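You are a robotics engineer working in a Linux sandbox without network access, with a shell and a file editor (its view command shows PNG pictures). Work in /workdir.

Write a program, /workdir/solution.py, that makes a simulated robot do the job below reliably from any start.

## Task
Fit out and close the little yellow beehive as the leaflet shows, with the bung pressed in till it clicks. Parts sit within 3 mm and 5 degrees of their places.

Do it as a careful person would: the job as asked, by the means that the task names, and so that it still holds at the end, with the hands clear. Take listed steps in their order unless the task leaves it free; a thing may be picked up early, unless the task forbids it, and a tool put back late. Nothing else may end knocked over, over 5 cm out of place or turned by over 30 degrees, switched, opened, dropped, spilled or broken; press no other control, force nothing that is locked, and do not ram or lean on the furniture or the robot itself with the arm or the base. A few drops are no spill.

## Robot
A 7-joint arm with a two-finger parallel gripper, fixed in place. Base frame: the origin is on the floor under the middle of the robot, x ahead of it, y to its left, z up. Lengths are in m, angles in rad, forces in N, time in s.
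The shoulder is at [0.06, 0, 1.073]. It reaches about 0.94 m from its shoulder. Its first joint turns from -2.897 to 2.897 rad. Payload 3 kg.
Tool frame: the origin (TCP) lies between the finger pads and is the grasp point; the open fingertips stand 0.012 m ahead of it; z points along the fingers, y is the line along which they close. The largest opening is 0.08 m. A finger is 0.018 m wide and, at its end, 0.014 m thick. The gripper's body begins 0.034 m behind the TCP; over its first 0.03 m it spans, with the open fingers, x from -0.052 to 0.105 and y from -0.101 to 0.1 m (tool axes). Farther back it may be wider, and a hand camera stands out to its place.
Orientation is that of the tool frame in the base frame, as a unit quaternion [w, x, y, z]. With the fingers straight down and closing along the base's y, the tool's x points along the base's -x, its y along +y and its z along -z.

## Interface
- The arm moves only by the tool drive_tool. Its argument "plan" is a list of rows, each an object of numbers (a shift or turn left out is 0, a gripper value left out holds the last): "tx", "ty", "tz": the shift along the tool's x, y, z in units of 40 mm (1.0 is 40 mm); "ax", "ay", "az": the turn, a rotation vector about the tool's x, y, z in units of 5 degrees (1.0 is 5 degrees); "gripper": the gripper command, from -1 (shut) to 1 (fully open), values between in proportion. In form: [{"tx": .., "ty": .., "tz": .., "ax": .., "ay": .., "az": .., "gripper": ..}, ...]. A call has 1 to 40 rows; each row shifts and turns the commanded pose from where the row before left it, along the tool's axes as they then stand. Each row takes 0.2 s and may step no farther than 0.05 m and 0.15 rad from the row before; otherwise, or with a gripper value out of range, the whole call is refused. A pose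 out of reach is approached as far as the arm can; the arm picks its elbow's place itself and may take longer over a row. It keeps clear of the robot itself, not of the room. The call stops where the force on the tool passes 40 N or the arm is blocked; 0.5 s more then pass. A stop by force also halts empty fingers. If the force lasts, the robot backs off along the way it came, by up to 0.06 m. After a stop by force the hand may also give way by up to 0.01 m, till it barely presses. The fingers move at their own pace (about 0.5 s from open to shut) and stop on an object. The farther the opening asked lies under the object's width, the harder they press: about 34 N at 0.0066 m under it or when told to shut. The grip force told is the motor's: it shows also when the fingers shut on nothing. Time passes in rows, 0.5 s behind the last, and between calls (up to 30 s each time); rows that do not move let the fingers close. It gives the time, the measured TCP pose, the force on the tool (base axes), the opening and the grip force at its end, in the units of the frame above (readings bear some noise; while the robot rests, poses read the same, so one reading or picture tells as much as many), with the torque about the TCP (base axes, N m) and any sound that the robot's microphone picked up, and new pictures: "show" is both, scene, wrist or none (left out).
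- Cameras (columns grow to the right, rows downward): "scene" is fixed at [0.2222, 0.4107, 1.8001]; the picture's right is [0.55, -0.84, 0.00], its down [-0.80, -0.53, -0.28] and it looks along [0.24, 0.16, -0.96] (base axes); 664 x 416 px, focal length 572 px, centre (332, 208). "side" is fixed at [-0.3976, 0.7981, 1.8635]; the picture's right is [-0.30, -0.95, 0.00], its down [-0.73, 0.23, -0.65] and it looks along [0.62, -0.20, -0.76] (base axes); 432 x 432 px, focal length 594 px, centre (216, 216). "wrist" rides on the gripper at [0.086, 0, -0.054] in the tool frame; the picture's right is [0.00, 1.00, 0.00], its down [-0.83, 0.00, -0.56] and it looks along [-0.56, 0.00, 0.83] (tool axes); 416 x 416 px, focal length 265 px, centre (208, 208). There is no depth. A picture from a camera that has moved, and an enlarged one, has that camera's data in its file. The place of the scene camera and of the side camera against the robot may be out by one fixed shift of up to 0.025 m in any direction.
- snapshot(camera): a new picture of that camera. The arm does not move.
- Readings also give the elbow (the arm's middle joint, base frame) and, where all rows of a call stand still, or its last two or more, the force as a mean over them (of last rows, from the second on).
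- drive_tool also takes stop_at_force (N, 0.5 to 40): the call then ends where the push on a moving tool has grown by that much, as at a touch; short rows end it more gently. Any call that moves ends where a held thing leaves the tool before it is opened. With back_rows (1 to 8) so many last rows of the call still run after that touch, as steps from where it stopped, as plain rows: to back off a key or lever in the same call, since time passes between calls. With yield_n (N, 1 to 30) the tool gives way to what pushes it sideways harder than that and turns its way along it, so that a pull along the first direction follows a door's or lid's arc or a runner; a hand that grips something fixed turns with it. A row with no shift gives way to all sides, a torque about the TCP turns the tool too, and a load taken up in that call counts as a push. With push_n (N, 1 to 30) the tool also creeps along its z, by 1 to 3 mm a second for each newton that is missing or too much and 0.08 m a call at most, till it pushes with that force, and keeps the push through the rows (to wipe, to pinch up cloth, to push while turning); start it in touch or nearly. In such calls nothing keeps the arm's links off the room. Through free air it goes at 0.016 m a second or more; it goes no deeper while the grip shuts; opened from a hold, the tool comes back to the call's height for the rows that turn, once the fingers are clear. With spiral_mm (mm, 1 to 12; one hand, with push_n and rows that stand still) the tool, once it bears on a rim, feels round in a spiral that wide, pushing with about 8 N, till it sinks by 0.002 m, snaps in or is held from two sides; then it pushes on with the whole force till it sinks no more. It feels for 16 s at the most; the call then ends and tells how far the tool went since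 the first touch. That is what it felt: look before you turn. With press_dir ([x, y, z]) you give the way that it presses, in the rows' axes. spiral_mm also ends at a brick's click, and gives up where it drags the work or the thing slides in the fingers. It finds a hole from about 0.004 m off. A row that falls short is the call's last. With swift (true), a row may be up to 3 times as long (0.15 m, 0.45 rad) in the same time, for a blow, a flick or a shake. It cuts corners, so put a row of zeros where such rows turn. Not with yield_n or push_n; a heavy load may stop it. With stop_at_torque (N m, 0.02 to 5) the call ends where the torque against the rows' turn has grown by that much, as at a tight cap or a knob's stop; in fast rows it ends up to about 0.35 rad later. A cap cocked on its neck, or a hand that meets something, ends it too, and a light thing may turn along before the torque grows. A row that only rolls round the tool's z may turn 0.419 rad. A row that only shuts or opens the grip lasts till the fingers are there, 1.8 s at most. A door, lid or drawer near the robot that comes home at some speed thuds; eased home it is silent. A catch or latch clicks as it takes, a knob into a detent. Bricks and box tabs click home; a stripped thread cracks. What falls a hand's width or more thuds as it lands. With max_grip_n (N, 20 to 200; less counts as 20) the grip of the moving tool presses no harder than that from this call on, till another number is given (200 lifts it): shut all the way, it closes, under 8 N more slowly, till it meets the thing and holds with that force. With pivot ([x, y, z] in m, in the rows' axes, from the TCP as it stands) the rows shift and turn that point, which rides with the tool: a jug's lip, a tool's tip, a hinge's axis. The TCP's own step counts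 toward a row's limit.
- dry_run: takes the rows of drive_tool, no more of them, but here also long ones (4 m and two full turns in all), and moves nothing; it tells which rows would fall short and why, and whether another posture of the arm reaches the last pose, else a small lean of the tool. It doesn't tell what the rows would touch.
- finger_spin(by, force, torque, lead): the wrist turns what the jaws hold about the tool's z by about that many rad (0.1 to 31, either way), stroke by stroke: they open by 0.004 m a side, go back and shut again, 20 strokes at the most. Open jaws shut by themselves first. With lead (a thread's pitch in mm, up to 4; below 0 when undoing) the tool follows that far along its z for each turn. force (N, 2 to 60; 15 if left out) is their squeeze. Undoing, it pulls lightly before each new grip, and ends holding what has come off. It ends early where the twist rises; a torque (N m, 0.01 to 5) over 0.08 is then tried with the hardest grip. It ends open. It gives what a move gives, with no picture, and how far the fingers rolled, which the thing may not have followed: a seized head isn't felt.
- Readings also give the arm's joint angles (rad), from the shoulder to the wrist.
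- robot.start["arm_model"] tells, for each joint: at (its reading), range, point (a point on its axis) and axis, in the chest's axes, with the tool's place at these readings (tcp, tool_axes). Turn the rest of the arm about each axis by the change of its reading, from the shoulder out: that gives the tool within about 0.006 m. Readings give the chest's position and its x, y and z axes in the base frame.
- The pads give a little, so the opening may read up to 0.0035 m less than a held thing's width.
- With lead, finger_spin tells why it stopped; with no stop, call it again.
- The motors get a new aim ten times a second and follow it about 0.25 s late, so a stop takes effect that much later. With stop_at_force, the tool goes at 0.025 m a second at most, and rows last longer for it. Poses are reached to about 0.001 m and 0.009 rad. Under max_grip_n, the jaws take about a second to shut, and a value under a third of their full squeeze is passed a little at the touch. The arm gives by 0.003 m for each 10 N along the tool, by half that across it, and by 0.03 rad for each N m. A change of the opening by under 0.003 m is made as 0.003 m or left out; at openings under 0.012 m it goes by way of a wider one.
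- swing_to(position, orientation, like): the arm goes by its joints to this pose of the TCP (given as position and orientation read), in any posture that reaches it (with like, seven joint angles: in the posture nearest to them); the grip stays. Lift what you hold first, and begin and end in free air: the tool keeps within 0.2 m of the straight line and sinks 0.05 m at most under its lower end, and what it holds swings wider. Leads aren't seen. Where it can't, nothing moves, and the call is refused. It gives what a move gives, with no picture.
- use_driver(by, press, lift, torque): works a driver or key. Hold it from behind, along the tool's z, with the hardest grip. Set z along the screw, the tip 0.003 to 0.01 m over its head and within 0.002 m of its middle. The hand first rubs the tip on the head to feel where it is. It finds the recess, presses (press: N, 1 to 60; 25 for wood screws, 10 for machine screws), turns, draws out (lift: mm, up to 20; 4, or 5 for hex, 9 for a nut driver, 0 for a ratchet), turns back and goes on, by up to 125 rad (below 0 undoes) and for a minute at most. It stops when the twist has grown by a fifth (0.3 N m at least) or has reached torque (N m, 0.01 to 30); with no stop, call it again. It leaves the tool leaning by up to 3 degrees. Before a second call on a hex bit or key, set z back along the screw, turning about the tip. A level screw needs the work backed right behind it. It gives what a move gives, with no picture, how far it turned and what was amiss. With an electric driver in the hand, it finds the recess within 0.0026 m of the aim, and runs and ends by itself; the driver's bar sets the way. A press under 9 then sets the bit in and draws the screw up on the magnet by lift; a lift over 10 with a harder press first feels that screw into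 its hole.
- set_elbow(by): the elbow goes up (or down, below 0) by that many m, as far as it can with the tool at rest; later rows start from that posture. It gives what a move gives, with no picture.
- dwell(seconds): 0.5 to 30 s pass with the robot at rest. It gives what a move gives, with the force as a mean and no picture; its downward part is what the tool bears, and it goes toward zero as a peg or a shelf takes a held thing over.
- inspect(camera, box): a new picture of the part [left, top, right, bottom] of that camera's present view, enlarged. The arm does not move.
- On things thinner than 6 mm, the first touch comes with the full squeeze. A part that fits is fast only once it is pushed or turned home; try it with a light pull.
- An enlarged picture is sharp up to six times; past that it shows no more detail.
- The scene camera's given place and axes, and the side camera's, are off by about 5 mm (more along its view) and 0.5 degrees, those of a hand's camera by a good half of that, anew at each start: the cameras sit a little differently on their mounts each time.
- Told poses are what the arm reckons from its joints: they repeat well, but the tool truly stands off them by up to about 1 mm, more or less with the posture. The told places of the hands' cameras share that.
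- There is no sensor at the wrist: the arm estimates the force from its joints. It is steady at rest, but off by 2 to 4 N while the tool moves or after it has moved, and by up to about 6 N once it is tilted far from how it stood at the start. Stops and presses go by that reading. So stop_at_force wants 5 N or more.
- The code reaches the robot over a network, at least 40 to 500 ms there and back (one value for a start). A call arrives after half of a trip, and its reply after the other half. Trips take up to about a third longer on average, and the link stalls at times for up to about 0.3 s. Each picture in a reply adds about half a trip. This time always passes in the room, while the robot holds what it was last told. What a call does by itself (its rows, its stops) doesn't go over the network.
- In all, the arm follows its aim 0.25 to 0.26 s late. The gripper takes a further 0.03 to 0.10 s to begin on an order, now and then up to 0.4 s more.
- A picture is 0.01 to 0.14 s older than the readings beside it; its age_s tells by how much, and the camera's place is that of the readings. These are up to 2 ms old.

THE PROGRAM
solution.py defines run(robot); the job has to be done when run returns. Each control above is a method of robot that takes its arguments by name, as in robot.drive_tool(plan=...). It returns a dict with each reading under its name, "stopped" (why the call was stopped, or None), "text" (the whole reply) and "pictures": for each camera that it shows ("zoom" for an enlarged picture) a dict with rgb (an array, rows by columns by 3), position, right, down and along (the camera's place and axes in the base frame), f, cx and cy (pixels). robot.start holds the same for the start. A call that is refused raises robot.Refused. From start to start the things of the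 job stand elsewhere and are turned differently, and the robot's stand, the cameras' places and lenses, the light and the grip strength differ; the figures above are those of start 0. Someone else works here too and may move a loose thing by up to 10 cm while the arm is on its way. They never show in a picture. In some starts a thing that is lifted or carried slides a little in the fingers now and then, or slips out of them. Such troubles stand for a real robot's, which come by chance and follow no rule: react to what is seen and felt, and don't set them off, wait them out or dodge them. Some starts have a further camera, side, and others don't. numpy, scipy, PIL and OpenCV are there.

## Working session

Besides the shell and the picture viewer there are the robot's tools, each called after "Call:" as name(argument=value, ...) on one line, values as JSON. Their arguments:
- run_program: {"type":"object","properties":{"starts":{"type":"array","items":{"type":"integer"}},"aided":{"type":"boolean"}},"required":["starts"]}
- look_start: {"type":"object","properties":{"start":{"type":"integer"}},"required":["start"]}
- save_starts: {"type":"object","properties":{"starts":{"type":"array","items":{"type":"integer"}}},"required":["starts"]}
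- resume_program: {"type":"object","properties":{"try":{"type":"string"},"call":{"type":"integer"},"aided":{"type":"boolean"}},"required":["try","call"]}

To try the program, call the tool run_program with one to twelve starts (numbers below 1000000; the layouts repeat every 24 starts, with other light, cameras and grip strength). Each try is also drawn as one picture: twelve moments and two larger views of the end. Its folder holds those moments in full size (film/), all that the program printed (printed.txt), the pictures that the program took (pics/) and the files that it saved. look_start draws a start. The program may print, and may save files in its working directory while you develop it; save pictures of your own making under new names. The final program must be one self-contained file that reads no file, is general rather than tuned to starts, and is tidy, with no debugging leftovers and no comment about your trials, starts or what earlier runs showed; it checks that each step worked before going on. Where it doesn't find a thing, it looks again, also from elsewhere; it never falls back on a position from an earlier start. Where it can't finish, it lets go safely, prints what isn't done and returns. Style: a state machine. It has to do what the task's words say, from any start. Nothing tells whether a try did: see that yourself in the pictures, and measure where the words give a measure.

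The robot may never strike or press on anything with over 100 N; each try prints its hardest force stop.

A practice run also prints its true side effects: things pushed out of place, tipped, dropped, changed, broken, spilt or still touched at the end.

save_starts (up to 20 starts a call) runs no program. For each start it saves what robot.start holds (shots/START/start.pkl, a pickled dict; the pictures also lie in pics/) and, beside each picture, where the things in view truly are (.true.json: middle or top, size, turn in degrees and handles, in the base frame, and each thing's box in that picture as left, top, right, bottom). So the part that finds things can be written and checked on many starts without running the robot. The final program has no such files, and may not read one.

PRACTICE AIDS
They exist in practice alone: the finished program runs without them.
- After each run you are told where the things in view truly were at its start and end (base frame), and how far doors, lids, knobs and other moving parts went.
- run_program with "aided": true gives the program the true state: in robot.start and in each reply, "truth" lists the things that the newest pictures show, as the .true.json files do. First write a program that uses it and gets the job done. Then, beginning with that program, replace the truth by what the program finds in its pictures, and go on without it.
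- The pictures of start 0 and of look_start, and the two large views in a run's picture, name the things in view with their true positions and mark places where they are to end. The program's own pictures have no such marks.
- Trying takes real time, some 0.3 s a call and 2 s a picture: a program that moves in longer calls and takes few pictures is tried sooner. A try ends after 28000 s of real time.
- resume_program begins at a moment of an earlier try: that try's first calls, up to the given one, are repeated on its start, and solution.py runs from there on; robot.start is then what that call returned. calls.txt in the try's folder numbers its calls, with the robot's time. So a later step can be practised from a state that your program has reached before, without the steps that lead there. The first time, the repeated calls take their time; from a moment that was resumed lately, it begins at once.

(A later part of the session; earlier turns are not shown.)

```bash
cd /workdir; ls; wc -l src/*; ps aux | grep python | head; tail -5 dev/mix1.txt; ls runs 2>/dev/null | tail -20
```

```text
dev
pics
runs
shots
solution.py
src
src_bak1
src_bak2
src_bak3
src_bak4
src_bak5
src_bak6
src_bak7
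start0
    16 src/00_header.py
   163 src/10_geometry.py
   148 src/20_shapes.py
   341 src/30_vision.py
   259 src/35_lost.py
   259 src/40_arm.py
   241 src/50_bench.py
   363 src/60_steps.py
   584 src/70_machine.py
  2374 total
agent     7651  0.0  0.0   4320  2668 ?        S    13:05   0:00 grep python
16 4 156 far 0.85 ['bloc> 2.7'] 9
6 9 137 far 0.81 ['bloc 5.0'] 5
21 21 139 far 0.80 [] 6
7 15 21 far 0.78 ['bloc> 3.5', 'bloc 4.2'] 10
1 6 92 far 0.83 ['shove bloc', 'clear frame holder', 'bloc> 3.1'] 57
051_start112
051_start113
051_start114
051_start115
052_start18
053_start116
053_start117
053_start118
053_start119
054_start114
055_start114
056_start114
057_start120
057_start121
057_start122
057_start123
057_start124
057_start137
057_start138
057_start142
```

```bash
cd /workdir/dev; ./rng 057_start138 455 512 150
```

```text
[460] mouth True [-1.2 -0.5 4. 0.1 0.3 -0.7]
[461] down False [-1. -0.4 -0.5 0 0.1 -0.6] [ 1.7 0.1 -0.5]
[465] adjust hive body 0.826 [-0.2 0.2 -0.3 0 0. -0.1]
[465] CHECK crown board 0.985 [-0.7 -0.2 -0.1 -0.1 -0.1 -0.5] rival 0.982 [-0.6 -0.1 -0.4 -0.1 -0.1 -0.4]
[465] == GLANCE bung
[471] == CHOOSE bung
[471] plan 11.606 [-12.8 0 21.3] tilt 28 entry [0 0 0 0 0 -0.] drop 0.000 STAGING [-300. 74. -1. 0 0 90.] lean 0.000
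[474] find frame holder False 0.560
[476] follow bung 0.962 [-0.3 0.5 0.1 0 0 0 ] seen 1.000
[478] follow bung 1.000 [ 0.4 -0.3 -0.1 0 0 0 ] seen 1.000
[481] == CHOOSE bung
[481] plan 12.224 [-12.8 0 21.3] tilt 28 entry [0 9. 0 0 0 -0.] drop 0.000 STAGING [-300. 74. -1. 0 0 90.] lean 0.000
[484] find frame holder False 0.560
[486] follow bung 1.000 [-0.2 0.2 0.1 0 0 0 ] seen 1.000
[488] follow bung 1.000 [0 -0.2 0.1 0 0 0 ] seen 1.000
[499] shut 34.800 [ 0.37 -0.21 -0.9 -0.35 -0.06 0.49] [1.1 0.6 2.4]
[502] STOP stopped in row 35: the held thing left the tool; the commanded pose is now the measured one [0.4049, 0.6881, 0.8657] [1.1, 1.0, 0.4]
[502] SLIPPED [ 152. -127. 102.]
[502] == SLIPPED bung
[503] SOUND heard thud
[503] == RECOVER bung
[510] HUNT bung [[[-0.76068, -0.56413, 0.32112, 0.40919], [0.57162, -0.81657, -0.08041, 0.69521], [0.30758, 0.12239, 0.94362, 0.84225]], [[-0.70289, -
```

```bash
cd /workdir/src; cat 00_header.py 10_geometry.py 20_shapes.py
```

```text
"""Fit out and close the little yellow beehive."""

import itertools
from collections import Counter
from contextlib import contextmanager
from dataclasses import dataclass, replace
from enum import Enum
from functools import lru_cache

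import cv2
import numpy as np
from scipy import fft, ndimage
from scipy.optimize import least_squares
from scipy.spatial import ConvexHull
from scipy.spatial.transform import Rotation

MM = 1e-3
DEG = np.pi / 180


# ----------------------------------------------------------------------------
# Poses (4 x 4 matrices) and boxes ([low corner, high corner])
# ----------------------------------------------------------------------------

def first(pair):
    return pair[0]


def second(pair):
    return pair[1]


def pose(rotation=None, position=(0, 0, 0)):
    T = np.eye(4)
    if rotation is not None:
        T[:3, :3] = rotation
    T[:3, 3] = position
    return T


def shift(x=0.0, y=0.0, z=0.0):
    return pose(None, (x, y, z))


def turn(x=0.0, y=0.0, z=0.0):
    return pose(Rotation.from_rotvec([x, y, z]).as_matrix())


def upright(position, yaw):
    return shift(*position) @ turn(z=yaw)


def inverse(T):
    return np.linalg.inv(T)


def apply(T, points):
    return np.asarray(points) @ T[:3, :3].T + T[:3, 3]


def yaw_of(T):
    return np.arctan2(T[1, 0], T[0, 0])


def lean_of(T):
    return np.arccos(np.clip(T[2, 2], -1, 1))


def unit(vector):
    return vector / np.linalg.norm(vector)


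def rotvec(R):
    return Rotation.from_matrix(R).as_rotvec()


def wrap(angle, period=2 * np.pi):
    return (angle + period / 2) % period - period / 2


def at_mm(*place):
    return shift(*np.array(place) * MM)


def nudged(T, axes, change):
    """T after a shift and a turn (six numbers) along and about the frame `axes`."""
    return axes @ shift(*change[:3]) @ turn(*change[3:]) @ inverse(axes) @ T


def offset(T, reference):
    """Shift and turn (six numbers) of T in the frame `reference`."""
    relative = inverse(reference) @ T
    return np.r_[relative[:3, 3], rotvec(relative[:3, :3])]


def angle_between(A, B):
    return np.linalg.norm(offset(A, B)[3:])


def between(A, B, share):
    """The pose that share of the way from A to B."""
    rotation = turn(*share * rotvec(A[:3, :3].T @ B[:3, :3]))[:3, :3]
    return pose(A[:3, :3] @ rotation, A[:3, 3] + share * (B[:3, 3] - A[:3, 3]))


def raised(T, by):
    return shift(z=by) @ T


def plumb(T):
    """The frame T turned about its y till its z points as straight down as it can; as it is if its y is steep."""
    across = T[:3, 1]
    down = unit(across[2] * across - [0, 0, 1]) if abs(across[2]) < 0.7 else T[:3, 2]
    return pose(np.c_[np.cross(across, down), across, down], T[:3, 3])


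def boxes_mm(*spans):
    """Boxes from rows of (x0, x1, y0, y1, z0, z1) in mm."""
    spans = np.sort(np.array(spans, float).reshape(-1, 3, 2), axis=2)
    return spans.transpose(0, 2, 1) * MM


def entering(starts, rays, boxes):
    """After how many of its lengths each ray meets the first of the boxes (infinite if it meets none)."""
    rays = np.where(np.abs(rays) < 1e-9, 1e-9, rays)[..., None, :]
    low = (boxes[:, 0] + 2e-5 - starts[..., None, :]) / rays
    high = (boxes[:, 1] - 2e-5 - starts[..., None, :]) / rays
    enter, leave = np.minimum(low, high).max(-1), np.maximum(low, high).min(-1)
    return np.where((enter < leave) & (leave > 0), enter, np.inf).min(-1)


def cast(starts, rays, solids):
    """The same for a list of (pose, boxes)."""
    return np.min([entering(apply(inverse(T), starts), rays @ T[:3, :3], boxes) for T, boxes in solids], axis=0)


def hidden(points, eye, boxes):
    """Which points have one of the boxes between them and the eye."""
    return entering(points, eye - points, boxes) < 1


def lowest(T, boxes):
    middles, halves = apply(T, boxes.mean(1)), (boxes[:, 1] - boxes[:, 0]) / 2
    return (middles[:, 2] - halves @ np.abs(T[2, :3])).min()


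class Obstacles:
    """A list of (pose, boxes), laid out for measuring the room that is left beside them."""

    def __init__(self, solids):
        self.axes = np.concatenate([np.tile(T[:3, :3].T, (len(boxes), 1, 1)) for T, boxes in solids])
        self.middles = np.concatenate([apply(T, boxes.mean(1)) for T, boxes in solids])
        self.halves = np.concatenate([boxes[:, 1] - boxes[:, 0] for _, boxes in solids]) / 2

    def clearance(self, T, boxes):
        """The least distance of boxes at T from them, by separating axes (below 0: they overlap)."""
        theirs, middles = self.axes @ T[:3, :3], (self.middles - T[:3, 3]) @ T[:3, :3]
        ours = np.broadcast_to(np.eye(3), theirs.shape)
        axes = np.hstack([ours, theirs, np.cross(ours[:, :, None], theirs[:, None]).reshape(-1, 9, 3)])
        length = np.linalg.norm(axes, axis=2, keepdims=True)
        axes = np.where(length > 1e-3, axes / np.maximum(length, 1e-3), (1, 0, 0))
        apart = (np.abs(axes @ boxes.mean(1).T - axes @ middles[..., None])
                 - np.abs(axes) @ (boxes[:, 1] - boxes[:, 0]).T / 2
                 - np.abs(axes @ theirs.transpose(0, 2, 1)) @ self.halves[..., None])
        return apart.max(1).min()

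    def distance(self, points):
        """The least distance of the points from them."""
        local = (points - self.middles[:, None]) @ self.axes.transpose(0, 2, 1)
        return np.linalg.norm(np.maximum(np.abs(local) - self.halves[:, None], 0), axis=2).min()


def distance(points, T, boxes):
    """Distance of each point from a set of boxes."""
    local = apply(inverse(T), points)[:, None]
    outside = np.maximum(np.maximum(boxes[None, :, 0] - local, local - boxes[None, :, 1]), 0)
    return np.linalg.norm(outside, axis=2).min(1)


# ----------------------------------------------------------------------------
# The kit. Each shape has its origin under its middle, z up; measures are in mm.
# ----------------------------------------------------------------------------

class Shape:
    """A body made of boxes, with points along its edges and the coloured face it is found by.

    rings: round edges as (radius, height). face: a level face as (colour, height, outline),
    the outline being a radius or a list of (x0, x1, y0, y1). hull: its boxes for collisions.
    blind: boxes that hide edges and have none. symmetry: how often it looks alike in a full turn.
    reversible: whether it looks alike upside down.
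    """

    def __init__(self, spans, face=None, rings=(), hull=None, blind=(), step=3.0, least=1, symmetry=2, reversible=False):
        self.boxes = boxes_mm(*spans, *blind)
        self.hull = self.boxes if hull is None else boxes_mm(*hull)
        self.face, self.symmetry, self.reversible = face, symmetry, reversible
        self.low, self.high = self.hull[:, 0].min(0), self.hull[:, 1].max(0)
        self.middle = (self.low + self.high) / 2
        self.radius = np.linalg.norm(self.high - self.low) / 2
        edges = list(self._box_edges(boxes_mm(*spans), step * MM, least))
        for radius, height in rings:
            angle = np.arange(0, 2 * np.pi, step / 2 / radius)
            c, s, zero = np.cos(angle), np.sin(angle), np.zeros_like(angle)
            level = np.c_[zero, zero, zero + (1 if height == max(h for _, h in rings) else -1)]
            edges.append((np.c_[radius * c, radius * s, zero + height] * MM, np.c_[-s, c, zero],
                          np.stack([level, np.c_[c, s, zero]], axis=1)))
        self.points, self.tangents, self.faces = (np.concatenate(part) for part in zip(*edges))

    def corners(self, T, margin=0.0):
        return apply(T, list(itertools.product(*zip(self.low - margin, self.high + margin))))

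    def alike(self, T):
        """The poses in which it looks as it does at T."""
        ways_up = [T, T @ shift(z=self.high[2]) @ turn(x=np.pi)] if self.reversible else [T]
        return [P @ turn(z=2 * np.pi * k / self.symmetry) for P in ways_up for k in range(self.symmetry)]

    def skin(self):
        """Points spread over its hull, each with its outward normal scaled by the area that it stands for."""
        points, areas, axes = [], [], np.eye(3)
        for box, along, side in itertools.product(self.hull, range(3), (0, 1)):
            size = box[1] - box[0]
            counts = np.where(axes[along], 1, np.ceil(size * 5 / self.radius)).astype(int)
            shares = (np.indices(counts).reshape(3, -1).T + 0.5) / counts
            shares[:, along] = side
            points.append(box[0] + shares * size)
            areas.append(np.tile((2 * side - 1) * axes[along] * size.prod() / size[along] / len(shares), (len(shares), 1)))
        points, areas = np.vstack(points), np.vstack(areas)
        outside = distance(points + MM * np.sign(areas), np.eye(4), self.hull) > 0
        return points[outside], areas[outside]

    def _box_edges(self, boxes, step, least):
        """Points along the outer edges of the boxes, with their directions and the normals of their two faces."""
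        axes = np.eye(3)
        for box, along, i, j in itertools.product(boxes, range(3), (0, 1), (0, 1)):
            u, v = (along + 1) % 3, (along + 2) % 3
            count = max(least, int((box[1, along] - box[0, along]) / step))
            share = np.outer((np.arange(count) + 0.5) / count, axes[along]) + i * axes[u] + j * axes[v]
            points = box[0] + share * (box[1] - box[0])
            filled = 0
            for du, dv in itertools.product((-5e-5, 5e-5), repeat=2):
                probe = (points + du * axes[u] + dv * axes[v])[:, None]
                filled += ((probe > self.boxes[:, 0]) & (probe < self.boxes[:, 1])).all(2).any(1)
            keep = filled == 1
            faces = [(2 * i - 1) * axes[u], (2 * j - 1) * axes[v]]
            yield points[keep], np.tile(axes[along], (keep.sum(), 1)), np.tile(faces, (keep.sum(), 1, 1))


def nearest_turn(poses, T):
    return min(poses, key=lambda P: angle_between(P, T))


def strayed(shape, A, B):
    """How far the shape's corners move from one pose to the other."""
    return np.linalg.norm(shape.corners(A) - shape.corners(B), axis=1).max()


NOTCH_X = (-80, -46, -12, 22)       # frame notches along the hive
SLOT_X = 46                         # excluder slot
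CRADLE = (-30, -73)                 # the entrance block's place on the landing board
RACK_X = (-70.5, -23.5, 23.5, 70.5)  # frame notches along the frame holder


def notched_walls(half_length, floor, notches, half_width):
    """The two long walls of the hive or the frame holder, with notches for the frames' lugs."""
    cuts = sorted(x + side * half_width for x in notches for side in (-1, 1))
    ends = [-half_length] + cuts + [half_length]
    spans = []
    for s in (-1, 1):
        spans.append((-half_length, half_length, s * 56, s * 60, floor, 100))
        for k, (a, b) in enumerate(zip(ends, ends[1:])):
            spans.append((a, b, s * 48.2, s * 56, floor, 91 if k % 2 else 100))
    return spans


def hive_shape():
    walls = notched_walls(109, 10, NOTCH_X, 8.8)
    spans = [span for span in walls if not (span[0] > 0 and span[1] == 109)]
    x = CRADLE[0]
    for s in (-1, 1):
        spans += [(NOTCH_X[-1] + 8.8, SLOT_X - 3.2, s * 48.2, s * 56, 10, 100),
                  (SLOT_X - 3.2, SLOT_X + 3.2, s * 52, s * 56, 10, 100),
                  (SLOT_X + 3.2, 109, s * 48.2, s * 56, 10, 100),
                  (s * 97.3, s * 109, -48.2, 48.2, 10, 100),
                  (x + s * 26.2, x + s * 32.4, -89.6, -60, 10, 16)]
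    spans += [(-109, 109, -60, 60, 0, 10), (x - 45, x + 45, -96, -60, 0, 10),
              (x - 26.2, x + 26.2, -89.6, -86, 10, 13)]
    rim = [(-109, 109, 48, 60), (-109, 109, -60, -48), (-109, -97, -60, 60), (97, 109, -60, 60)]
    return Shape(spans, ("yellow", 100, rim),
                 hull=[(*wall, 0, 100) for wall in rim] + [(x - 45, x + 45, -96, -60, 0, 16), (-97, 97, -48, 48, 0, 10)],
                 symmetry=1)


def rack_shape(filled):
    """The frame holder with the top bars of the frames that hang at these places."""
    walls = [(-90, 90, 48, 60), (-90, 90, -60, -48)]
    bars = [(x - 8, x + 8, -55, 55) for x in filled]
    spans = notched_walls(90, 8, [x for x in RACK_X if x not in filled], 8.8) + [(-90, 90, -60, 60, 0, 8)]
    return Shape(spans + [(*bar, 91, 99) for bar in bars], ("pale", 100, walls + bars),
                 hull=[(*wall, 0, 100) for wall in walls] + [(-90, 90, -48, 48, 0, 8)],
                 blind=[(x - 6, x + 6, -44, 44, 15, 92) for x in filled])


HIVE = hive_shape()
EMPTY_STAND = Shape([(-24, 24, -60, 60, 0, 22)], ("pale", 22, [(-24, 24, -60, 60)]))
FULL_STAND = Shape([(-24, 24, -60, 60, 0, 22)], ("white", 93, [(-2, 2, -51, 51)]), hull=[(-24, 24, -60, 60, 0, 22)],
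                   blind=[(-6, 6, -52, 52, 22, 93)])
EXCLUDER = Shape([(-2.25, 2.25, -50.8, 50.8, 0, 88)], ("white", 88, [(-2, 2, -51, 51)]), step=5.0, least=14, reversible=True)
FEEDER = Shape([(-18.4, 18.4, -43.1, 43.1, 0, 3), (-17, 17, -5.95, 5.95, 3, 88),
                *[(s * 18.4, s * 20.3, -43.6, 43.6, 0, 66.3) for s in (-1, 1)],
                *[(-18.9, 18.9, s * 43.1, s * 45, 0, 66.3) for s in (-1, 1)]],
               ("blue", 55, [(-21, 21, -45, 45)]), hull=[(-21, 21, -45.5, 45.5, 0, 67), (-18, 18, -6, 6, 67, 88)])
FRAME = Shape([(-8.1, 8.1, -54.9, 54.9, 76, 83.9), (-5.9, 5.9, -43.8, 43.8, 0, 76)], ("pale", 84, [(-8, 8, -55, 55)]), least=14)
BLOCK = Shape([(-24.6, -7.2, -11.6, 11.6, 0, 22), (7.2, 24.6, -11.6, 11.6, 0, 22), (-7.2, 7.2, -11.6, 11.6, 9, 22)],
              ("red", 18, [(-25, 25, -12, 12)]), hull=[(-25, 25, -12, 12, 0, 22)], step=1.5)
BOARD = Shape([(-109, 109, -60, 60, 0, 6), (-55.8, -42.4, -56, 56, 6, 20), (42.4, 55.8, -56, 56, 6, 20)],
              ("pale", 6, [(-109, 109, -60, 60)]), rings=[(13.5, 6.05)])
BUNG = Shape([], ("tan", 17, 18.5), rings=[(18.65, 17.5), (18.8, 7.3), (11.9, 1.2)], symmetry=24,
             hull=[(-18.5, 18.5, -9, 9, 0, 17.5), (-9, 9, -18.5, 18.5, 0, 17.5)],
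             blind=[(-17, 17, -7, 7, 7.4, 17.4), (-7, 7, -17, 17, 7.4, 17.4), (-13, 13, -13, 13, 7.4, 17.4),
                    (-8, 8, -8, 8, 1.3, 7.4)])
ROOF = Shape([(-120.2, 120.2, -70.5, 70.5, 0, 36.5), (-49.2, 49.2, -9.8, 9.8, 36.5, 57)],
             ("white", 36, [(-120, 120, -71, 71)]), hull=[(-120.5, 120.5, -71.5, 71.5, 0, 37), (-50, 50, -10, 10, 37, 57)])
TABLE = Shape([(-3000, 3000, -3000, 3000, -100, 0)], step=1000)
LEAFLET = Shape([(-210, 210, 0, 1, 0, 297)], step=6.0, symmetry=1)
LEAFLET_LEAN = turn(x=-27 * DEG)
```

```bash
cd /workdir/src; cat 40_arm.py 50_bench.py
```

```text
# ----------------------------------------------------------------------------
# The arm: what it can reach, how it moves and how it takes pictures
# ----------------------------------------------------------------------------

HAND = boxes_mm((-30, 30, -102, 102, -130, -34), (-52, -30, -21, 21, -85, -40), (30, 80, -7, 7, -112, -66),
                (75, 112, -14, 14, -85, -45), (-60, 60, -60, 60, -290, -130))
FINGER_TIP, FINGER_HALF_WIDTH, WIDE_OPEN = 12 * MM, 9 * MM, 80 * MM
ROW_KEYS = ("tx", "ty", "tz", "ax", "ay", "az")
ROW_UNITS = np.array([40 * MM] * 3 + [5 * DEG] * 3)
TOUCH = 6.5     # N: a push that counts as contact


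@lru_cache
def fingers(opening):
    half = opening / 2 / MM
    return boxes_mm(*[span for s in (-1, 1) for span in ((-9, 9, s * half, s * (half + 14), -10, 12),
                                                         (-11, 11, s * half, s * (half + 27), -34, -10))])


def hand_pose(position, heading, tilt):
    """Fingers down, the camera on the side `heading`, the fingertips swung that way by `tilt`."""
    return upright(position, heading) @ turn(x=np.pi) @ turn(y=tilt)


def backed(tool, by):
    """The tool's pose drawn upward between the planes of its finger pads."""
    return shift(*-by * plumb(tool)[:3, 2]) @ tool


def divided(A, B, length, angle):
    """Even steps from A to B, of at most that length and angle."""
    way = offset(B, A)
    count = int(max(np.linalg.norm(way[:3]) / length, np.linalg.norm(way[3:]) / angle)) + 1
    return [between(A, B, k / count) for k in range(1, count + 1)]


def eased(count):
    """Shares of a way for so many rows, slow at both ends."""
    return 0.5 - 0.5 * np.cos(np.pi * np.arange(1, count + 1) / count)


class Reach:
    """The arm's geometry with the elbow held high."""

    def __init__(self, start):
        model = start["arm_model"]
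        points = np.array(model["point"])
        self.shoulder = start["chest position"] + points[1] @ start["chest axes"]
        self.upper_arm, self.forearm = (np.linalg.norm(points[a] - points[b]) for a, b in ((3, 1), (4, 3)))
        self.wrist_back = (model["tcp"] - points[5]) @ model["axis"][6]
        self.wrist_side = np.linalg.norm(np.cross(model["tcp"] - points[5], model["axis"][6]))
        self.ranges = np.array(model["range"])
        self.links = list(zip(points, np.array(model["axis"]), model["at"]))
        self.chest = pose(np.transpose(start["chest axes"]), start["chest position"])
        self.flange = pose(np.transpose(model["tool_axes"]), model["tcp"])

    def tool_at(self, joints):
        T = self.chest
        for (point, axis, zero), angle in zip(self.links, joints):
            T = T @ shift(*point) @ turn(*axis * (angle - zero)) @ shift(*-point)
        return T @ self.flange

    def posture(self, T):
        """Wrist, elbow and the last joint's angle for a pose of the tool."""
        flange, elbow = apply(T, (0, 0, -self.wrist_back)), self.shoulder
        usual = unit(np.cross(np.cross((0, 0, 1), flange - elbow), T[:3, 2]) @ T[:3, :2])
        for _ in range(3):
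            inward = (elbow - flange) @ T[:3, :2]
            inward = unit(inward * np.sign(inward @ usual) + 0.04 * usual)
            wrist = flange + self.wrist_side * T[:3, :2] @ inward
            span = np.linalg.norm(wrist - self.shoulder)
            along = (wrist - self.shoulder) / span
            out = (span ** 2 + self.upper_arm ** 2 - self.forearm ** 2) / (2 * span)
            up = np.sqrt(max(self.upper_arm ** 2 - out ** 2, 0)) * unit([0, 0, 1] - along[2] * along)
            elbow = self.shoulder + out * along + up
        middle = self.ranges[6].mean()
        return wrist, elbow, middle + wrap(-np.arctan2(inward[1], inward[0]) - middle)

    def core(self, T):
        """Points 0.05 m deep inside the wrist and the forearm, and a point 0.07 m deep inside the elbow."""
        wrist, elbow, _ = self.posture(T)
        bulge = 0.085 * unit(np.cross(T[:3, 2], elbow - wrist))
        line = np.linspace(wrist, elbow + [0, 0, 0.06], 13)
        return np.vstack([line, line[:5] + bulge]), elbow[None]

    def spare(self, T):
        """How much farther the arm could stretch and fold (m), its last joint turn and its wrist straighten (rad)."""
        wrist, elbow, spin = self.posture(T)
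        out = unit((T[:3, 3] - self.shoulder) * [1, 1, 0])
        stretch = self.upper_arm + self.forearm - 6 * MM - np.linalg.norm(wrist - self.shoulder)
        bend = np.arctan2((wrist - elbow) @ out, (elbow - wrist)[2]) - np.arctan2(T[:3, 2] @ out, -T[2, 2])
        turn_left = min(spin - self.ranges[6, 0], self.ranges[6, 1] - spin)
        return stretch, (wrist - self.shoulder) @ out - 0.21, turn_left, bend

    def bearing(self, point):
        return np.arctan2(*(point - self.shoulder)[1::-1])

    def drawn_in(self, T, margin=5 * MM):
        """The pose, shifted level toward the robot, or away from it, as far as the arm needs to get there."""
        inward = unit((self.shoulder - T[:3, 3]) * [1, 1, 0])
        for _ in range(3):
            stretch, fold = self.spare(T)[:2]
            T = shift(*inward * (max(margin - stretch, 0) - max(margin - fold, 0))) @ T
        return T

    def crossing(self, A, B, step=0.025):
        """Poses from A to B, turning the way round that the last joint allows."""
        normal = np.cross(A[:3, 2], B[:3, 2])
        swing = normal * np.arctan2(np.linalg.norm(normal), A[:3, 2] @ B[:3, 2]) / max(np.linalg.norm(normal), 1e-9)
        untwisted = pose(turn(*swing)[:3, :3] @ A[:3, :3], B[:3, 3])
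        short, ways = yaw_of(inverse(untwisted) @ B), []
        for twist in (short, short - 2 * np.pi * np.sign(short)):
            count = np.linalg.norm((B - A)[:3, 3]) / step + (abs(twist) + np.linalg.norm(swing)) / 0.09
            ways.append([self.drawn_in(between(A, untwisted, share) @ turn(z=share * twist), 0)
                         for share in eased(int(count) + 2)])
        return max(ways, key=lambda way: min(0.02, *(self.spare(T)[2] for T in way)))


class Slipped(Exception):
    """The held part has left the fingers."""


class Blocked(Exception):
    """A move through what should be free air has met something."""


class Arm:
    """The robot with its last readings. `aim` is the commanded pose, `tool` the measured one."""

    def __init__(self, robot):
        self.robot = robot
        self.reach = Reach(robot.start)
        self.load = None        # the width of what the fingers hold
        self.heard = ""
        self.note(robot.start)
        self.aim = self.tool
        self.lens = View(robot.start["pictures"]["wrist"])
        self.lens_place = inverse(self.tool) @ self.lens.told
        self.mount = np.eye(4)  # how the hand camera truly sits against its told place

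    def note(self, reply):
        w, x, y, z = reply["orientation"]
        self.tool = pose(Rotation.from_quat([x, y, z, w]).as_matrix(), reply["position"])
        self.width, self.elbow = reply["width"], np.array(reply["elbow"])
        self.force, self.joints = np.array(reply["force"]), np.array(reply["joint angles"])
        self.heard += str(reply.get("heard", ""))
        if self.load and (self.width < 0.5 * self.load or "left the tool" in str(reply.get("stopped"))):
            self.load = None
            self.aim = self.tool
            raise Slipped

    def drive(self, poses, **options):
        """Run through the poses, one row each; False if the move was cut short."""
        poses = [T for A, B in zip([self.aim] + poses, poses) for T in divided(A, B, 0.048, 0.145)]
        for begin in range(0, len(poses), 40):
            chunk = poses[begin:begin + 40]
            rows = [dict(zip(ROW_KEYS, map(float, offset(B, A) / ROW_UNITS)))
                    for A, B in zip([self.aim] + chunk, chunk)]
            reply = self.robot.drive_tool(plan=rows, **options)
            self.note(reply)
            if "out of reach" in reply["text"] and np.abs(offset(chunk[-1], self.tool) / MM_DEG).max() > 3:
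                self.aim = self.tool
                return False
            if reply["stopped"] or options and "leant on" in reply["text"]:
                nearest = min(chunk, key=lambda T: np.linalg.norm(offset(T, self.tool) / ROW_UNITS))
                self.aim = pose(nearest[:3, :3], self.tool[:3, 3])
                return False
            self.aim = chunk[-1]
        return True

    def fly(self, poses):
        if not self.drive(poses):
            raise Blocked

    def move(self, target, step=0.02):
        way = offset(target, self.aim)
        count = int(np.linalg.norm(way[:3]) / step + np.linalg.norm(way[3:]) / 0.08) + 1
        if np.abs(way).max() > 1e-4:
            self.fly([between(self.aim, target, share) for share in eased(count)])

    def rise(self, by, step=0.02):
        if by > 0:
            self.move(self.reach.drawn_in(raised(self.aim, by), 0), step)

    def cross(self, target):
        self.unwind()
        self.fly(self.reach.crossing(self.aim, target))
        self.lift_elbow()

    def lift_elbow(self):
        if self.elbow[2] < self.reach.posture(self.tool)[1][2] - 0.012:
            self.note(self.robot.set_elbow(by=0.3))

    def unwind(self):
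        """If the wrist has turned over, or a joint stands at its end, go up and bring it back joint by joint."""
        reach = self.reach
        if abs(self.joints[4]) < 100 * DEG and np.abs(self.joints[:, None] - reach.ranges).min() > 0.04:
            return
        above = raised(self.aim, max(reach.shoulder[2] - self.aim[2, 3], 0))
        self.drive([reach.drawn_in(T) for T in divided(self.aim, above, 0.012, 1)])
        shoulder = self.joints[1] - 2.5 * max(reach.shoulder[2] - self.aim[2, 3], 0)
        for goal in ({1: shoulder}, {5: 0.6}, {4: 0, 5: 0.8, 6: reach.ranges[6].mean()}):
            joints = np.array([goal.get(k, angle) for k, angle in enumerate(self.joints)])
            way = [reach.tool_at(self.joints + share * (joints - self.joints)) for share in eased(36)]
            self.drive([raised(T, max(way[0][2, 3] - T[2, 3], 0)) for T in way])
        dbg('UNWOUND!', self.joints, self.tool[:3, 3], self.tool[:3, 2])
        self.lift_elbow()

    def feel(self, target, step=2 * MM, force=TOUCH):
        """Go in short rows until something is touched; False if something was."""
        return self.drive(divided(self.aim, target, step, 0.03), stop_at_force=force)

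    def settle(self, target):
        """Come down onto the target in small steps, each taking out half of the arm's lag; False at a touch."""
        heights = np.array([6, 4.5, 3, 1.5, 0, 0, 0, 0, 0]) * MM
        above = backed(target, heights[0])
        if not self.feel(above, 3 * MM) and np.linalg.norm((above - self.tool)[:3, 3]) > 2.5 * MM:
            return False
        for height, lower in zip(heights, heights[1:]):
            miss = (backed(target, height) - self.tool)[:3, 3]
            if height == 0 and np.linalg.norm(miss * [1, 1, 0.5]) < 0.35 * MM:
                break
            if not self.feel(backed(shift(*0.5 * miss) @ self.aim, lower - height), 4 * MM):
                return False
        return True

    def open(self, opening):
        self.load = None
        self.note(self.robot.drive_tool(plan=[{"gripper": float(2 * opening / WIDE_OPEN - 1)}]))

    def shut(self):
        self.note(self.robot.drive_tool(plan=[{"gripper": -1.0}, {}]))

    def scene(self):
        return View(self.robot.snapshot(camera="scene")["pictures"]["scene"])

    def camera_at(self, tool):
        return tool @ self.lens_place @ self.mount

    def look(self, points=None):
        """A view through the hand camera, enlarged to these points if any are given."""
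        cover = [(self.tool, fingers(self.width + 2 * MM) + [[-1.5 * MM], [1.5 * MM]] * np.array([1, 0, 1]))]
        if points is not None:
            self.lens.camera = self.camera_at(self.tool)
            pixels = np.clip(self.lens.project(points), 0, self.lens.size)
            side = np.clip(np.ptp(pixels, axis=0).max(), self.lens.size[0] / 5, self.lens.size[0])
            corner = np.clip((pixels.min(0) + pixels.max(0) - side) / 2, 0, self.lens.size - side)
            if side < 0.95 * self.lens.size[0]:
                reply = self.robot.inspect(camera="wrist", box=[float(v) for v in (*corner, *corner + side)])
                return View(reply["pictures"]["zoom"], self.mount, cover)
        return View(self.robot.snapshot(camera="wrist")["pictures"]["wrist"], self.mount, cover)

    def view_pose(self, point, heading, tilt, distance):
        """The tool's pose that has the point at this distance, in the picture's middle above the fingers."""
        T = hand_pose((0, 0, 0), heading, tilt)
        ahead = apply(self.camera_at(T), distance * unit(np.array([0, -0.2, 1])))
        return self.reach.drawn_in(shift(*point - ahead) @ T)


# ----------------------------------------------------------------------------
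# The bench: where the things are, and which poses of the arm keep clear of them
# ----------------------------------------------------------------------------

HEADROOM = 0.15     # the empty fingers travel at least this high over the table
LIFT = 0.11         # the hand has to be able to rise this far from where it takes or leaves a part


@dataclass(eq=False)
class Thing:
    name: str
    shape: Shape
    holder: "Thing" = None      # what it stands on or hangs in
    place: np.ndarray = None    # its pose there; None if that isn't known, or if the hand has it

    @property
    def pose(self):
        ground = self.holder.pose if self.holder else np.eye(4)
        return None if ground is None or self.place is None else ground @ self.place

    @pose.setter
    def pose(self, T):
        self.place = inverse(self.holder.pose) @ T if self.holder else T

    @property
    def root(self):
        """The thing on the table that carries it, or itself."""
        return self.holder.root if self.holder and self.holder.holder else self


class Bench:
    def __init__(self, arm):
        self.arm = arm
        self.table = table = Thing("table", TABLE)  # its origin is where the hive first stood
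        self.extent = None                          # the outline of the table's part that the kit took up
        self.hive = Thing("hive body", HIVE, table)
        self.leaflet = Thing("leaflet", LEAFLET, table)
        self.rack = Thing("frame holder", rack_shape(RACK_X), table)
        self.stand = Thing("excluder holder", FULL_STAND, table)
        self.excluder = Thing("queen excluder", EXCLUDER, self.stand, shift(z=5 * MM))
        self.frames = [Thing(f"comb frame {k}", FRAME, self.rack, shift(x * MM, 0, 15 * MM))
                       for k, x in enumerate(RACK_X, 1)]
        self.feeder = Thing("feeder", FEEDER, table)
        self.block = Thing("entrance block", BLOCK, table)
        self.board = Thing("crown board", BOARD, table)
        self.bung = Thing("bung", BUNG, table)
        self.roof = Thing("roof", ROOF, table)
        self.holders = [self.rack, self.stand]
        self.loose = [self.rack, self.roof, self.board, self.stand, self.feeder, self.block, self.bung]
        self.things = [self.hive, self.leaflet, self.excluder, *self.frames, *self.loose]

    @property
    def floor(self):
        return self.table.pose[2, 3]

    def around(self, thing=None, exact=False, apart=False):
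        """(pose, boxes) of all other known things; with `apart`, of none that the thing carries."""
        apart = apart or thing in self.holders      # these holders' shapes have what they hold
        notched = [self.hive] + [self.rack] * (thing is None) if exact else []
        return [(other.pose, other.shape.boxes if other in notched else other.shape.hull)
                for other in self.things
                if other.pose is not None and other is not thing and not (apart and other.root is thing)]

    def topmost(self, thing):
        """What tells best, seen from above, where this thing is."""
        return next((cover for cover in (self.board, self.rack) if cover.holder is thing), thing)

    def lodge(self, part, holder, place):
        """Note that a part has come to rest somewhere or, with no place, has left."""
        part.holder, part.place = holder, place
        self.rack.shape = rack_shape([x for frame, x in zip(self.frames, RACK_X) if frame.holder is self.rack])
        self.stand.shape = FULL_STAND if self.excluder.holder is self.stand else EMPTY_STAND

    def note_extent(self):
        corners = np.vstack([thing.shape.corners(thing.place) for thing in [self.hive, *self.loose]
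                             if thing.place is not None])
        self.extent = ConvexHull(corners[:, :2]).equations

    def on_table(self, points, margin):
        """Whether all the points lie this far within the outline in which the table is known to be."""
        return (apply(inverse(self.table.pose), points)[:, :2] @ self.extent[:, :2].T + self.extent[:, 2]).max() < -margin

    # Finding

    def find(self, thing, views, middle, radius):
        """Look for an upright thing within `radius` of `middle`. If it has moved far, so has what it rests on.

        A thing seen for the first time has its x pointing away from the hive, which puts the nearest frame first.
        """
        shape, was, root = thing.shape, thing.pose, thing.root
        others = self.around(root, apart=True)
        spans = spans_for(shape, (18, 18, 0, 0, 0, 45) if shape is FEEDER else (10, 10, 0, 0, 0, 10))
        best, best_pose = (0.35 if shape is FEEDER else 0.56), None
        for view in views:
            for guess, score in spot(shape, view, self.floor if root is thing else was[2, 3], middle, radius, others, 3):
                if score > best:
                    outward = turn(z=np.arctan2(*(guess - self.table.pose)[1::-1, 3]))
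                    guess = nearest_turn([guess, guess @ turn(z=np.pi)], outward if was is None else was)
                    T, backing = track(shape, guess, [view], spans, others=others)
                    if score * backing > best and Obstacles(others).clearance(T, shape.hull) > -6 * MM:
                        best, best_pose = score * backing, T
        dbg('find', thing.name, best_pose is not None, best)
        if best_pose is not None and was is None:
            thing.pose = best_pose
        elif best_pose is not None:
            T = nearest_turn(shape.alike(best_pose), was)
            moved = root if strayed(shape, T, was) > 0.03 else thing
            moved.pose = T @ inverse(was) @ moved.pose
        return best_pose is not None

    def follow(self, thing, view, ranges=(10, 10, 0, 0, 0, 5), spread=ON_TABLE, axes=None, hidden_by=(), step=2 * MM):
        """Measure a thing's pose near where it was last seen; False if it isn't there."""
        shape, others = thing.shape, [*self.around(thing, exact=True), *hidden_by]
        T, backing = track(shape, thing.pose, [view], spans_for(shape, ranges, step), spread, axes, others)
        if strayed(shape, T, thing.pose) > 3 * MM:      # a far pose has to fit clearly better
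            stayed = fit(shape, thing.pose, [view], spread, 1.5 * MM, axes, others)
            dbg('far', thing.name, backing, np.round(offset(T, thing.pose) / MM_DEG, 1), support(shape, stayed, [view], others))
            if support(shape, stayed, [view], others) > backing - 0.1:
                T, backing = stayed, support(shape, stayed, [view], others)
        dbg('follow', thing.name, backing, np.round(offset(T, thing.pose) / MM_DEG, 1), 'seen', Outline(thing.shape, T, view, others).share_seen)
        if backing > 0.55:
            thing.pose = T
        return backing > 0.55

    def adjust(self, thing, view, hidden_by):
        """Better the pose of a thing whose top is covered, by whatever edges of it the view shows; True if it does."""
        others = [*self.around(thing, exact=True), *hidden_by]
        T = fit(thing.shape, thing.pose, [view], BENEATH, 4 * MM, others=others)
        backing = support_aloft(thing.shape, T, [view], others, 0.6 * MM, 45)
        dbg('adjust', thing.name, backing, np.round(offset(T, thing.pose) / MM_DEG, 1))
        if backing > 0.7:
            thing.pose = T
        return backing > 0.7

    def review(self, view, point):
        """Note any of the things round a point that the view shows in another place; True if there is one."""
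        moved = False
        for root in [self.hive, *self.loose]:
            thing = self.topmost(root)
            was = thing.pose
            if was is None or root.holder is not self.table or lean_of(was) > 5 * DEG:
                continue
            if np.linalg.norm((was[:3, 3] - point)[:2]) < 0.3:
                others = self.around(root, apart=True)
                T = fit(thing.shape, was, [view], ON_TABLE, 4 * MM, others=others)
                if support(thing.shape, T, [view], others) < 0.45 and self.find(thing, [view], was[:3, 3], 0.13):
                    moved |= strayed(thing.shape, was, thing.pose) > 5 * MM
                    dbg('REVIEW', thing.name, strayed(thing.shape, was, thing.pose))
        return moved

    # Keeping clear

    def solids(self, thing=None, exact=False):
        return self.around(thing, exact) + [(self.table.pose, TABLE.hull)]

    def obstacles(self, thing=None):
        return Obstacles(self.solids(thing))

    def strain(self, tool, opening, obstacles, lift=0.0):
        """What speaks against a pose of the hand: 0 if nothing does, infinite if it can't be taken."""
        def costs():
            yield shortfall(-tool[2, 2], -0.1, 0.65)
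            yield shortfall(obstacles.clearance(tool, HAND), 1.5 * MM, 12 * MM)
            yield shortfall(obstacles.clearance(tool, fingers(opening)), 0.2 * MM, 3 * MM)
            stretch, fold, spin, bend = np.min([self.arm.reach.spare(raised(tool, z)) for z in {0, lift}], axis=0)
            yield shortfall(stretch, 0, 0.035) + shortfall(fold, 0, 0.07)
            yield shortfall(spin, 0.1, 0.5) + 2 * shortfall(bend, -0.32, 0.25)
            forearm, elbow = map(obstacles.distance, self.arm.reach.core(tool))
            yield shortfall(forearm, 0.055, 0.11) + shortfall(elbow, 0.077, 0.16) + shortfall(elbow, 0.077, 0.1)

        total = 0.0
        for cost in costs():
            total += cost
            if np.isinf(total):
                break
        return total

    def travel(self, *stops, load=None):
        """Go up, across by way of the stops and down to the last of them.

        `load` is (pose in the tool's frame, boxes) of a held part, which goes slowly and no higher than it has to
        in order to clear everything even if it slides down in the fingers.
        """
        arm, obstacles = self.arm, self.obstacles()
        arm.unwind()
        bodies = [(np.eye(4), np.vstack([HAND, fingers(arm.width)]), 0)] + ([(*load, 9 * MM)] if load else [])
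        margin, step = (12 * MM, 9 * MM) if load else (20 * MM, 25 * MM)
        level = min(arm.aim[2, 3], stops[-1][2, 3]) if load else self.floor + HEADROOM + FINGER_TIP
        way = [raised(arm.aim, level - arm.aim[2, 3])]
        for stop in stops:
            way += arm.reach.crossing(way[-1], raised(stop, level - stop[2, 3]), step)

        def least_rise(tool):
            for rise in np.arange(0, 0.3, 6 * MM):
                there = arm.reach.drawn_in(raised(tool, rise), 0)
                if all(obstacles.clearance(raised(there @ T, -sag), boxes) > margin for T, boxes, sag in bodies):
                    forearm, elbow = map(obstacles.distance, arm.reach.core(there))
                    if forearm > 0.07 and elbow > 0.105:
                        return rise
            return rise

        rises = ndimage.maximum_filter1d([least_rise(tool) for tool in way], 3)
        rises[[0, -1]] = np.maximum(rises[[0, -1]], [arm.aim[2, 3] - level, stops[-1][2, 3] - level])
        rises = np.minimum(np.maximum.accumulate(rises), np.maximum.accumulate(rises[::-1])[::-1])
        rows = np.arange(len(way))
        rises = (rises - step * np.abs(rows[:, None] - rows)).max(1)
        way = [arm.reach.drawn_in(raised(tool, rise), 0) for tool, rise in zip(way, rises)]
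        dbg('travel', len(way), np.round((level + rises[[0, len(way) // 2, -1]] - self.floor) / MM))
        arm.move(way[0], step)
        arm.fly(way[1:])
        arm.lift_elbow()
        arm.move(stops[-1], step)

    def viewpoints(self, part, T, base):
        """Poses of the tool from which a part at T and its base are seen well, the best first, each from another side."""
        arm, shape, obstacles, options = self.arm, part.shape, self.obstacles(), []
        for swing in np.arange(-180, 180, 30) * DEG:
            poses = []
            for tilt in np.array([-10, 5, 20]) * DEG:
                tool = arm.view_pose(apply(T, shape.middle), yaw_of(arm.aim) + swing, tilt, 0.17 + shape.radius)
                tool = arm.reach.drawn_in(raised(tool, max(self.floor + HEADROOM + 0.02 - tool[2, 3], 0)))
                arm.lens.camera = arm.camera_at(tool)
                outline = Outline(shape, T, arm.lens, [*self.around(part, True), (tool, fingers(WIDE_OPEN))])
                spin = abs(arm.reach.posture(tool)[2] - arm.reach.posture(arm.aim)[2])
                cost = 0.1 * (spin + self.strain(tool, WIDE_OPEN, obstacles)) - outline.share_seen - 2 * outline.telling()
                if base is self.hive:
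                    cost -= 3 * min(Outline(HIVE, base.pose, arm.lens, [(T, shape.hull)]).share_seen, 0.3)
                poses.append((cost, tool))
            options.append(min(poses, key=first))
        chosen = []
        for cost, tool in sorted(options, key=first):
            if np.isfinite(cost) and all(abs(wrap(yaw_of(tool) - yaw_of(other))) > 80 * DEG for other in chosen):
                chosen.append(tool)
        return chosen


def shortfall(value, least, ample):
    """A cost that grows from 0 at an ample value to 3 at the least one, and is infinite below that."""
    return 3 * max((ample - value) / (ample - least), 0) ** 2 if value >= least else np.inf
```

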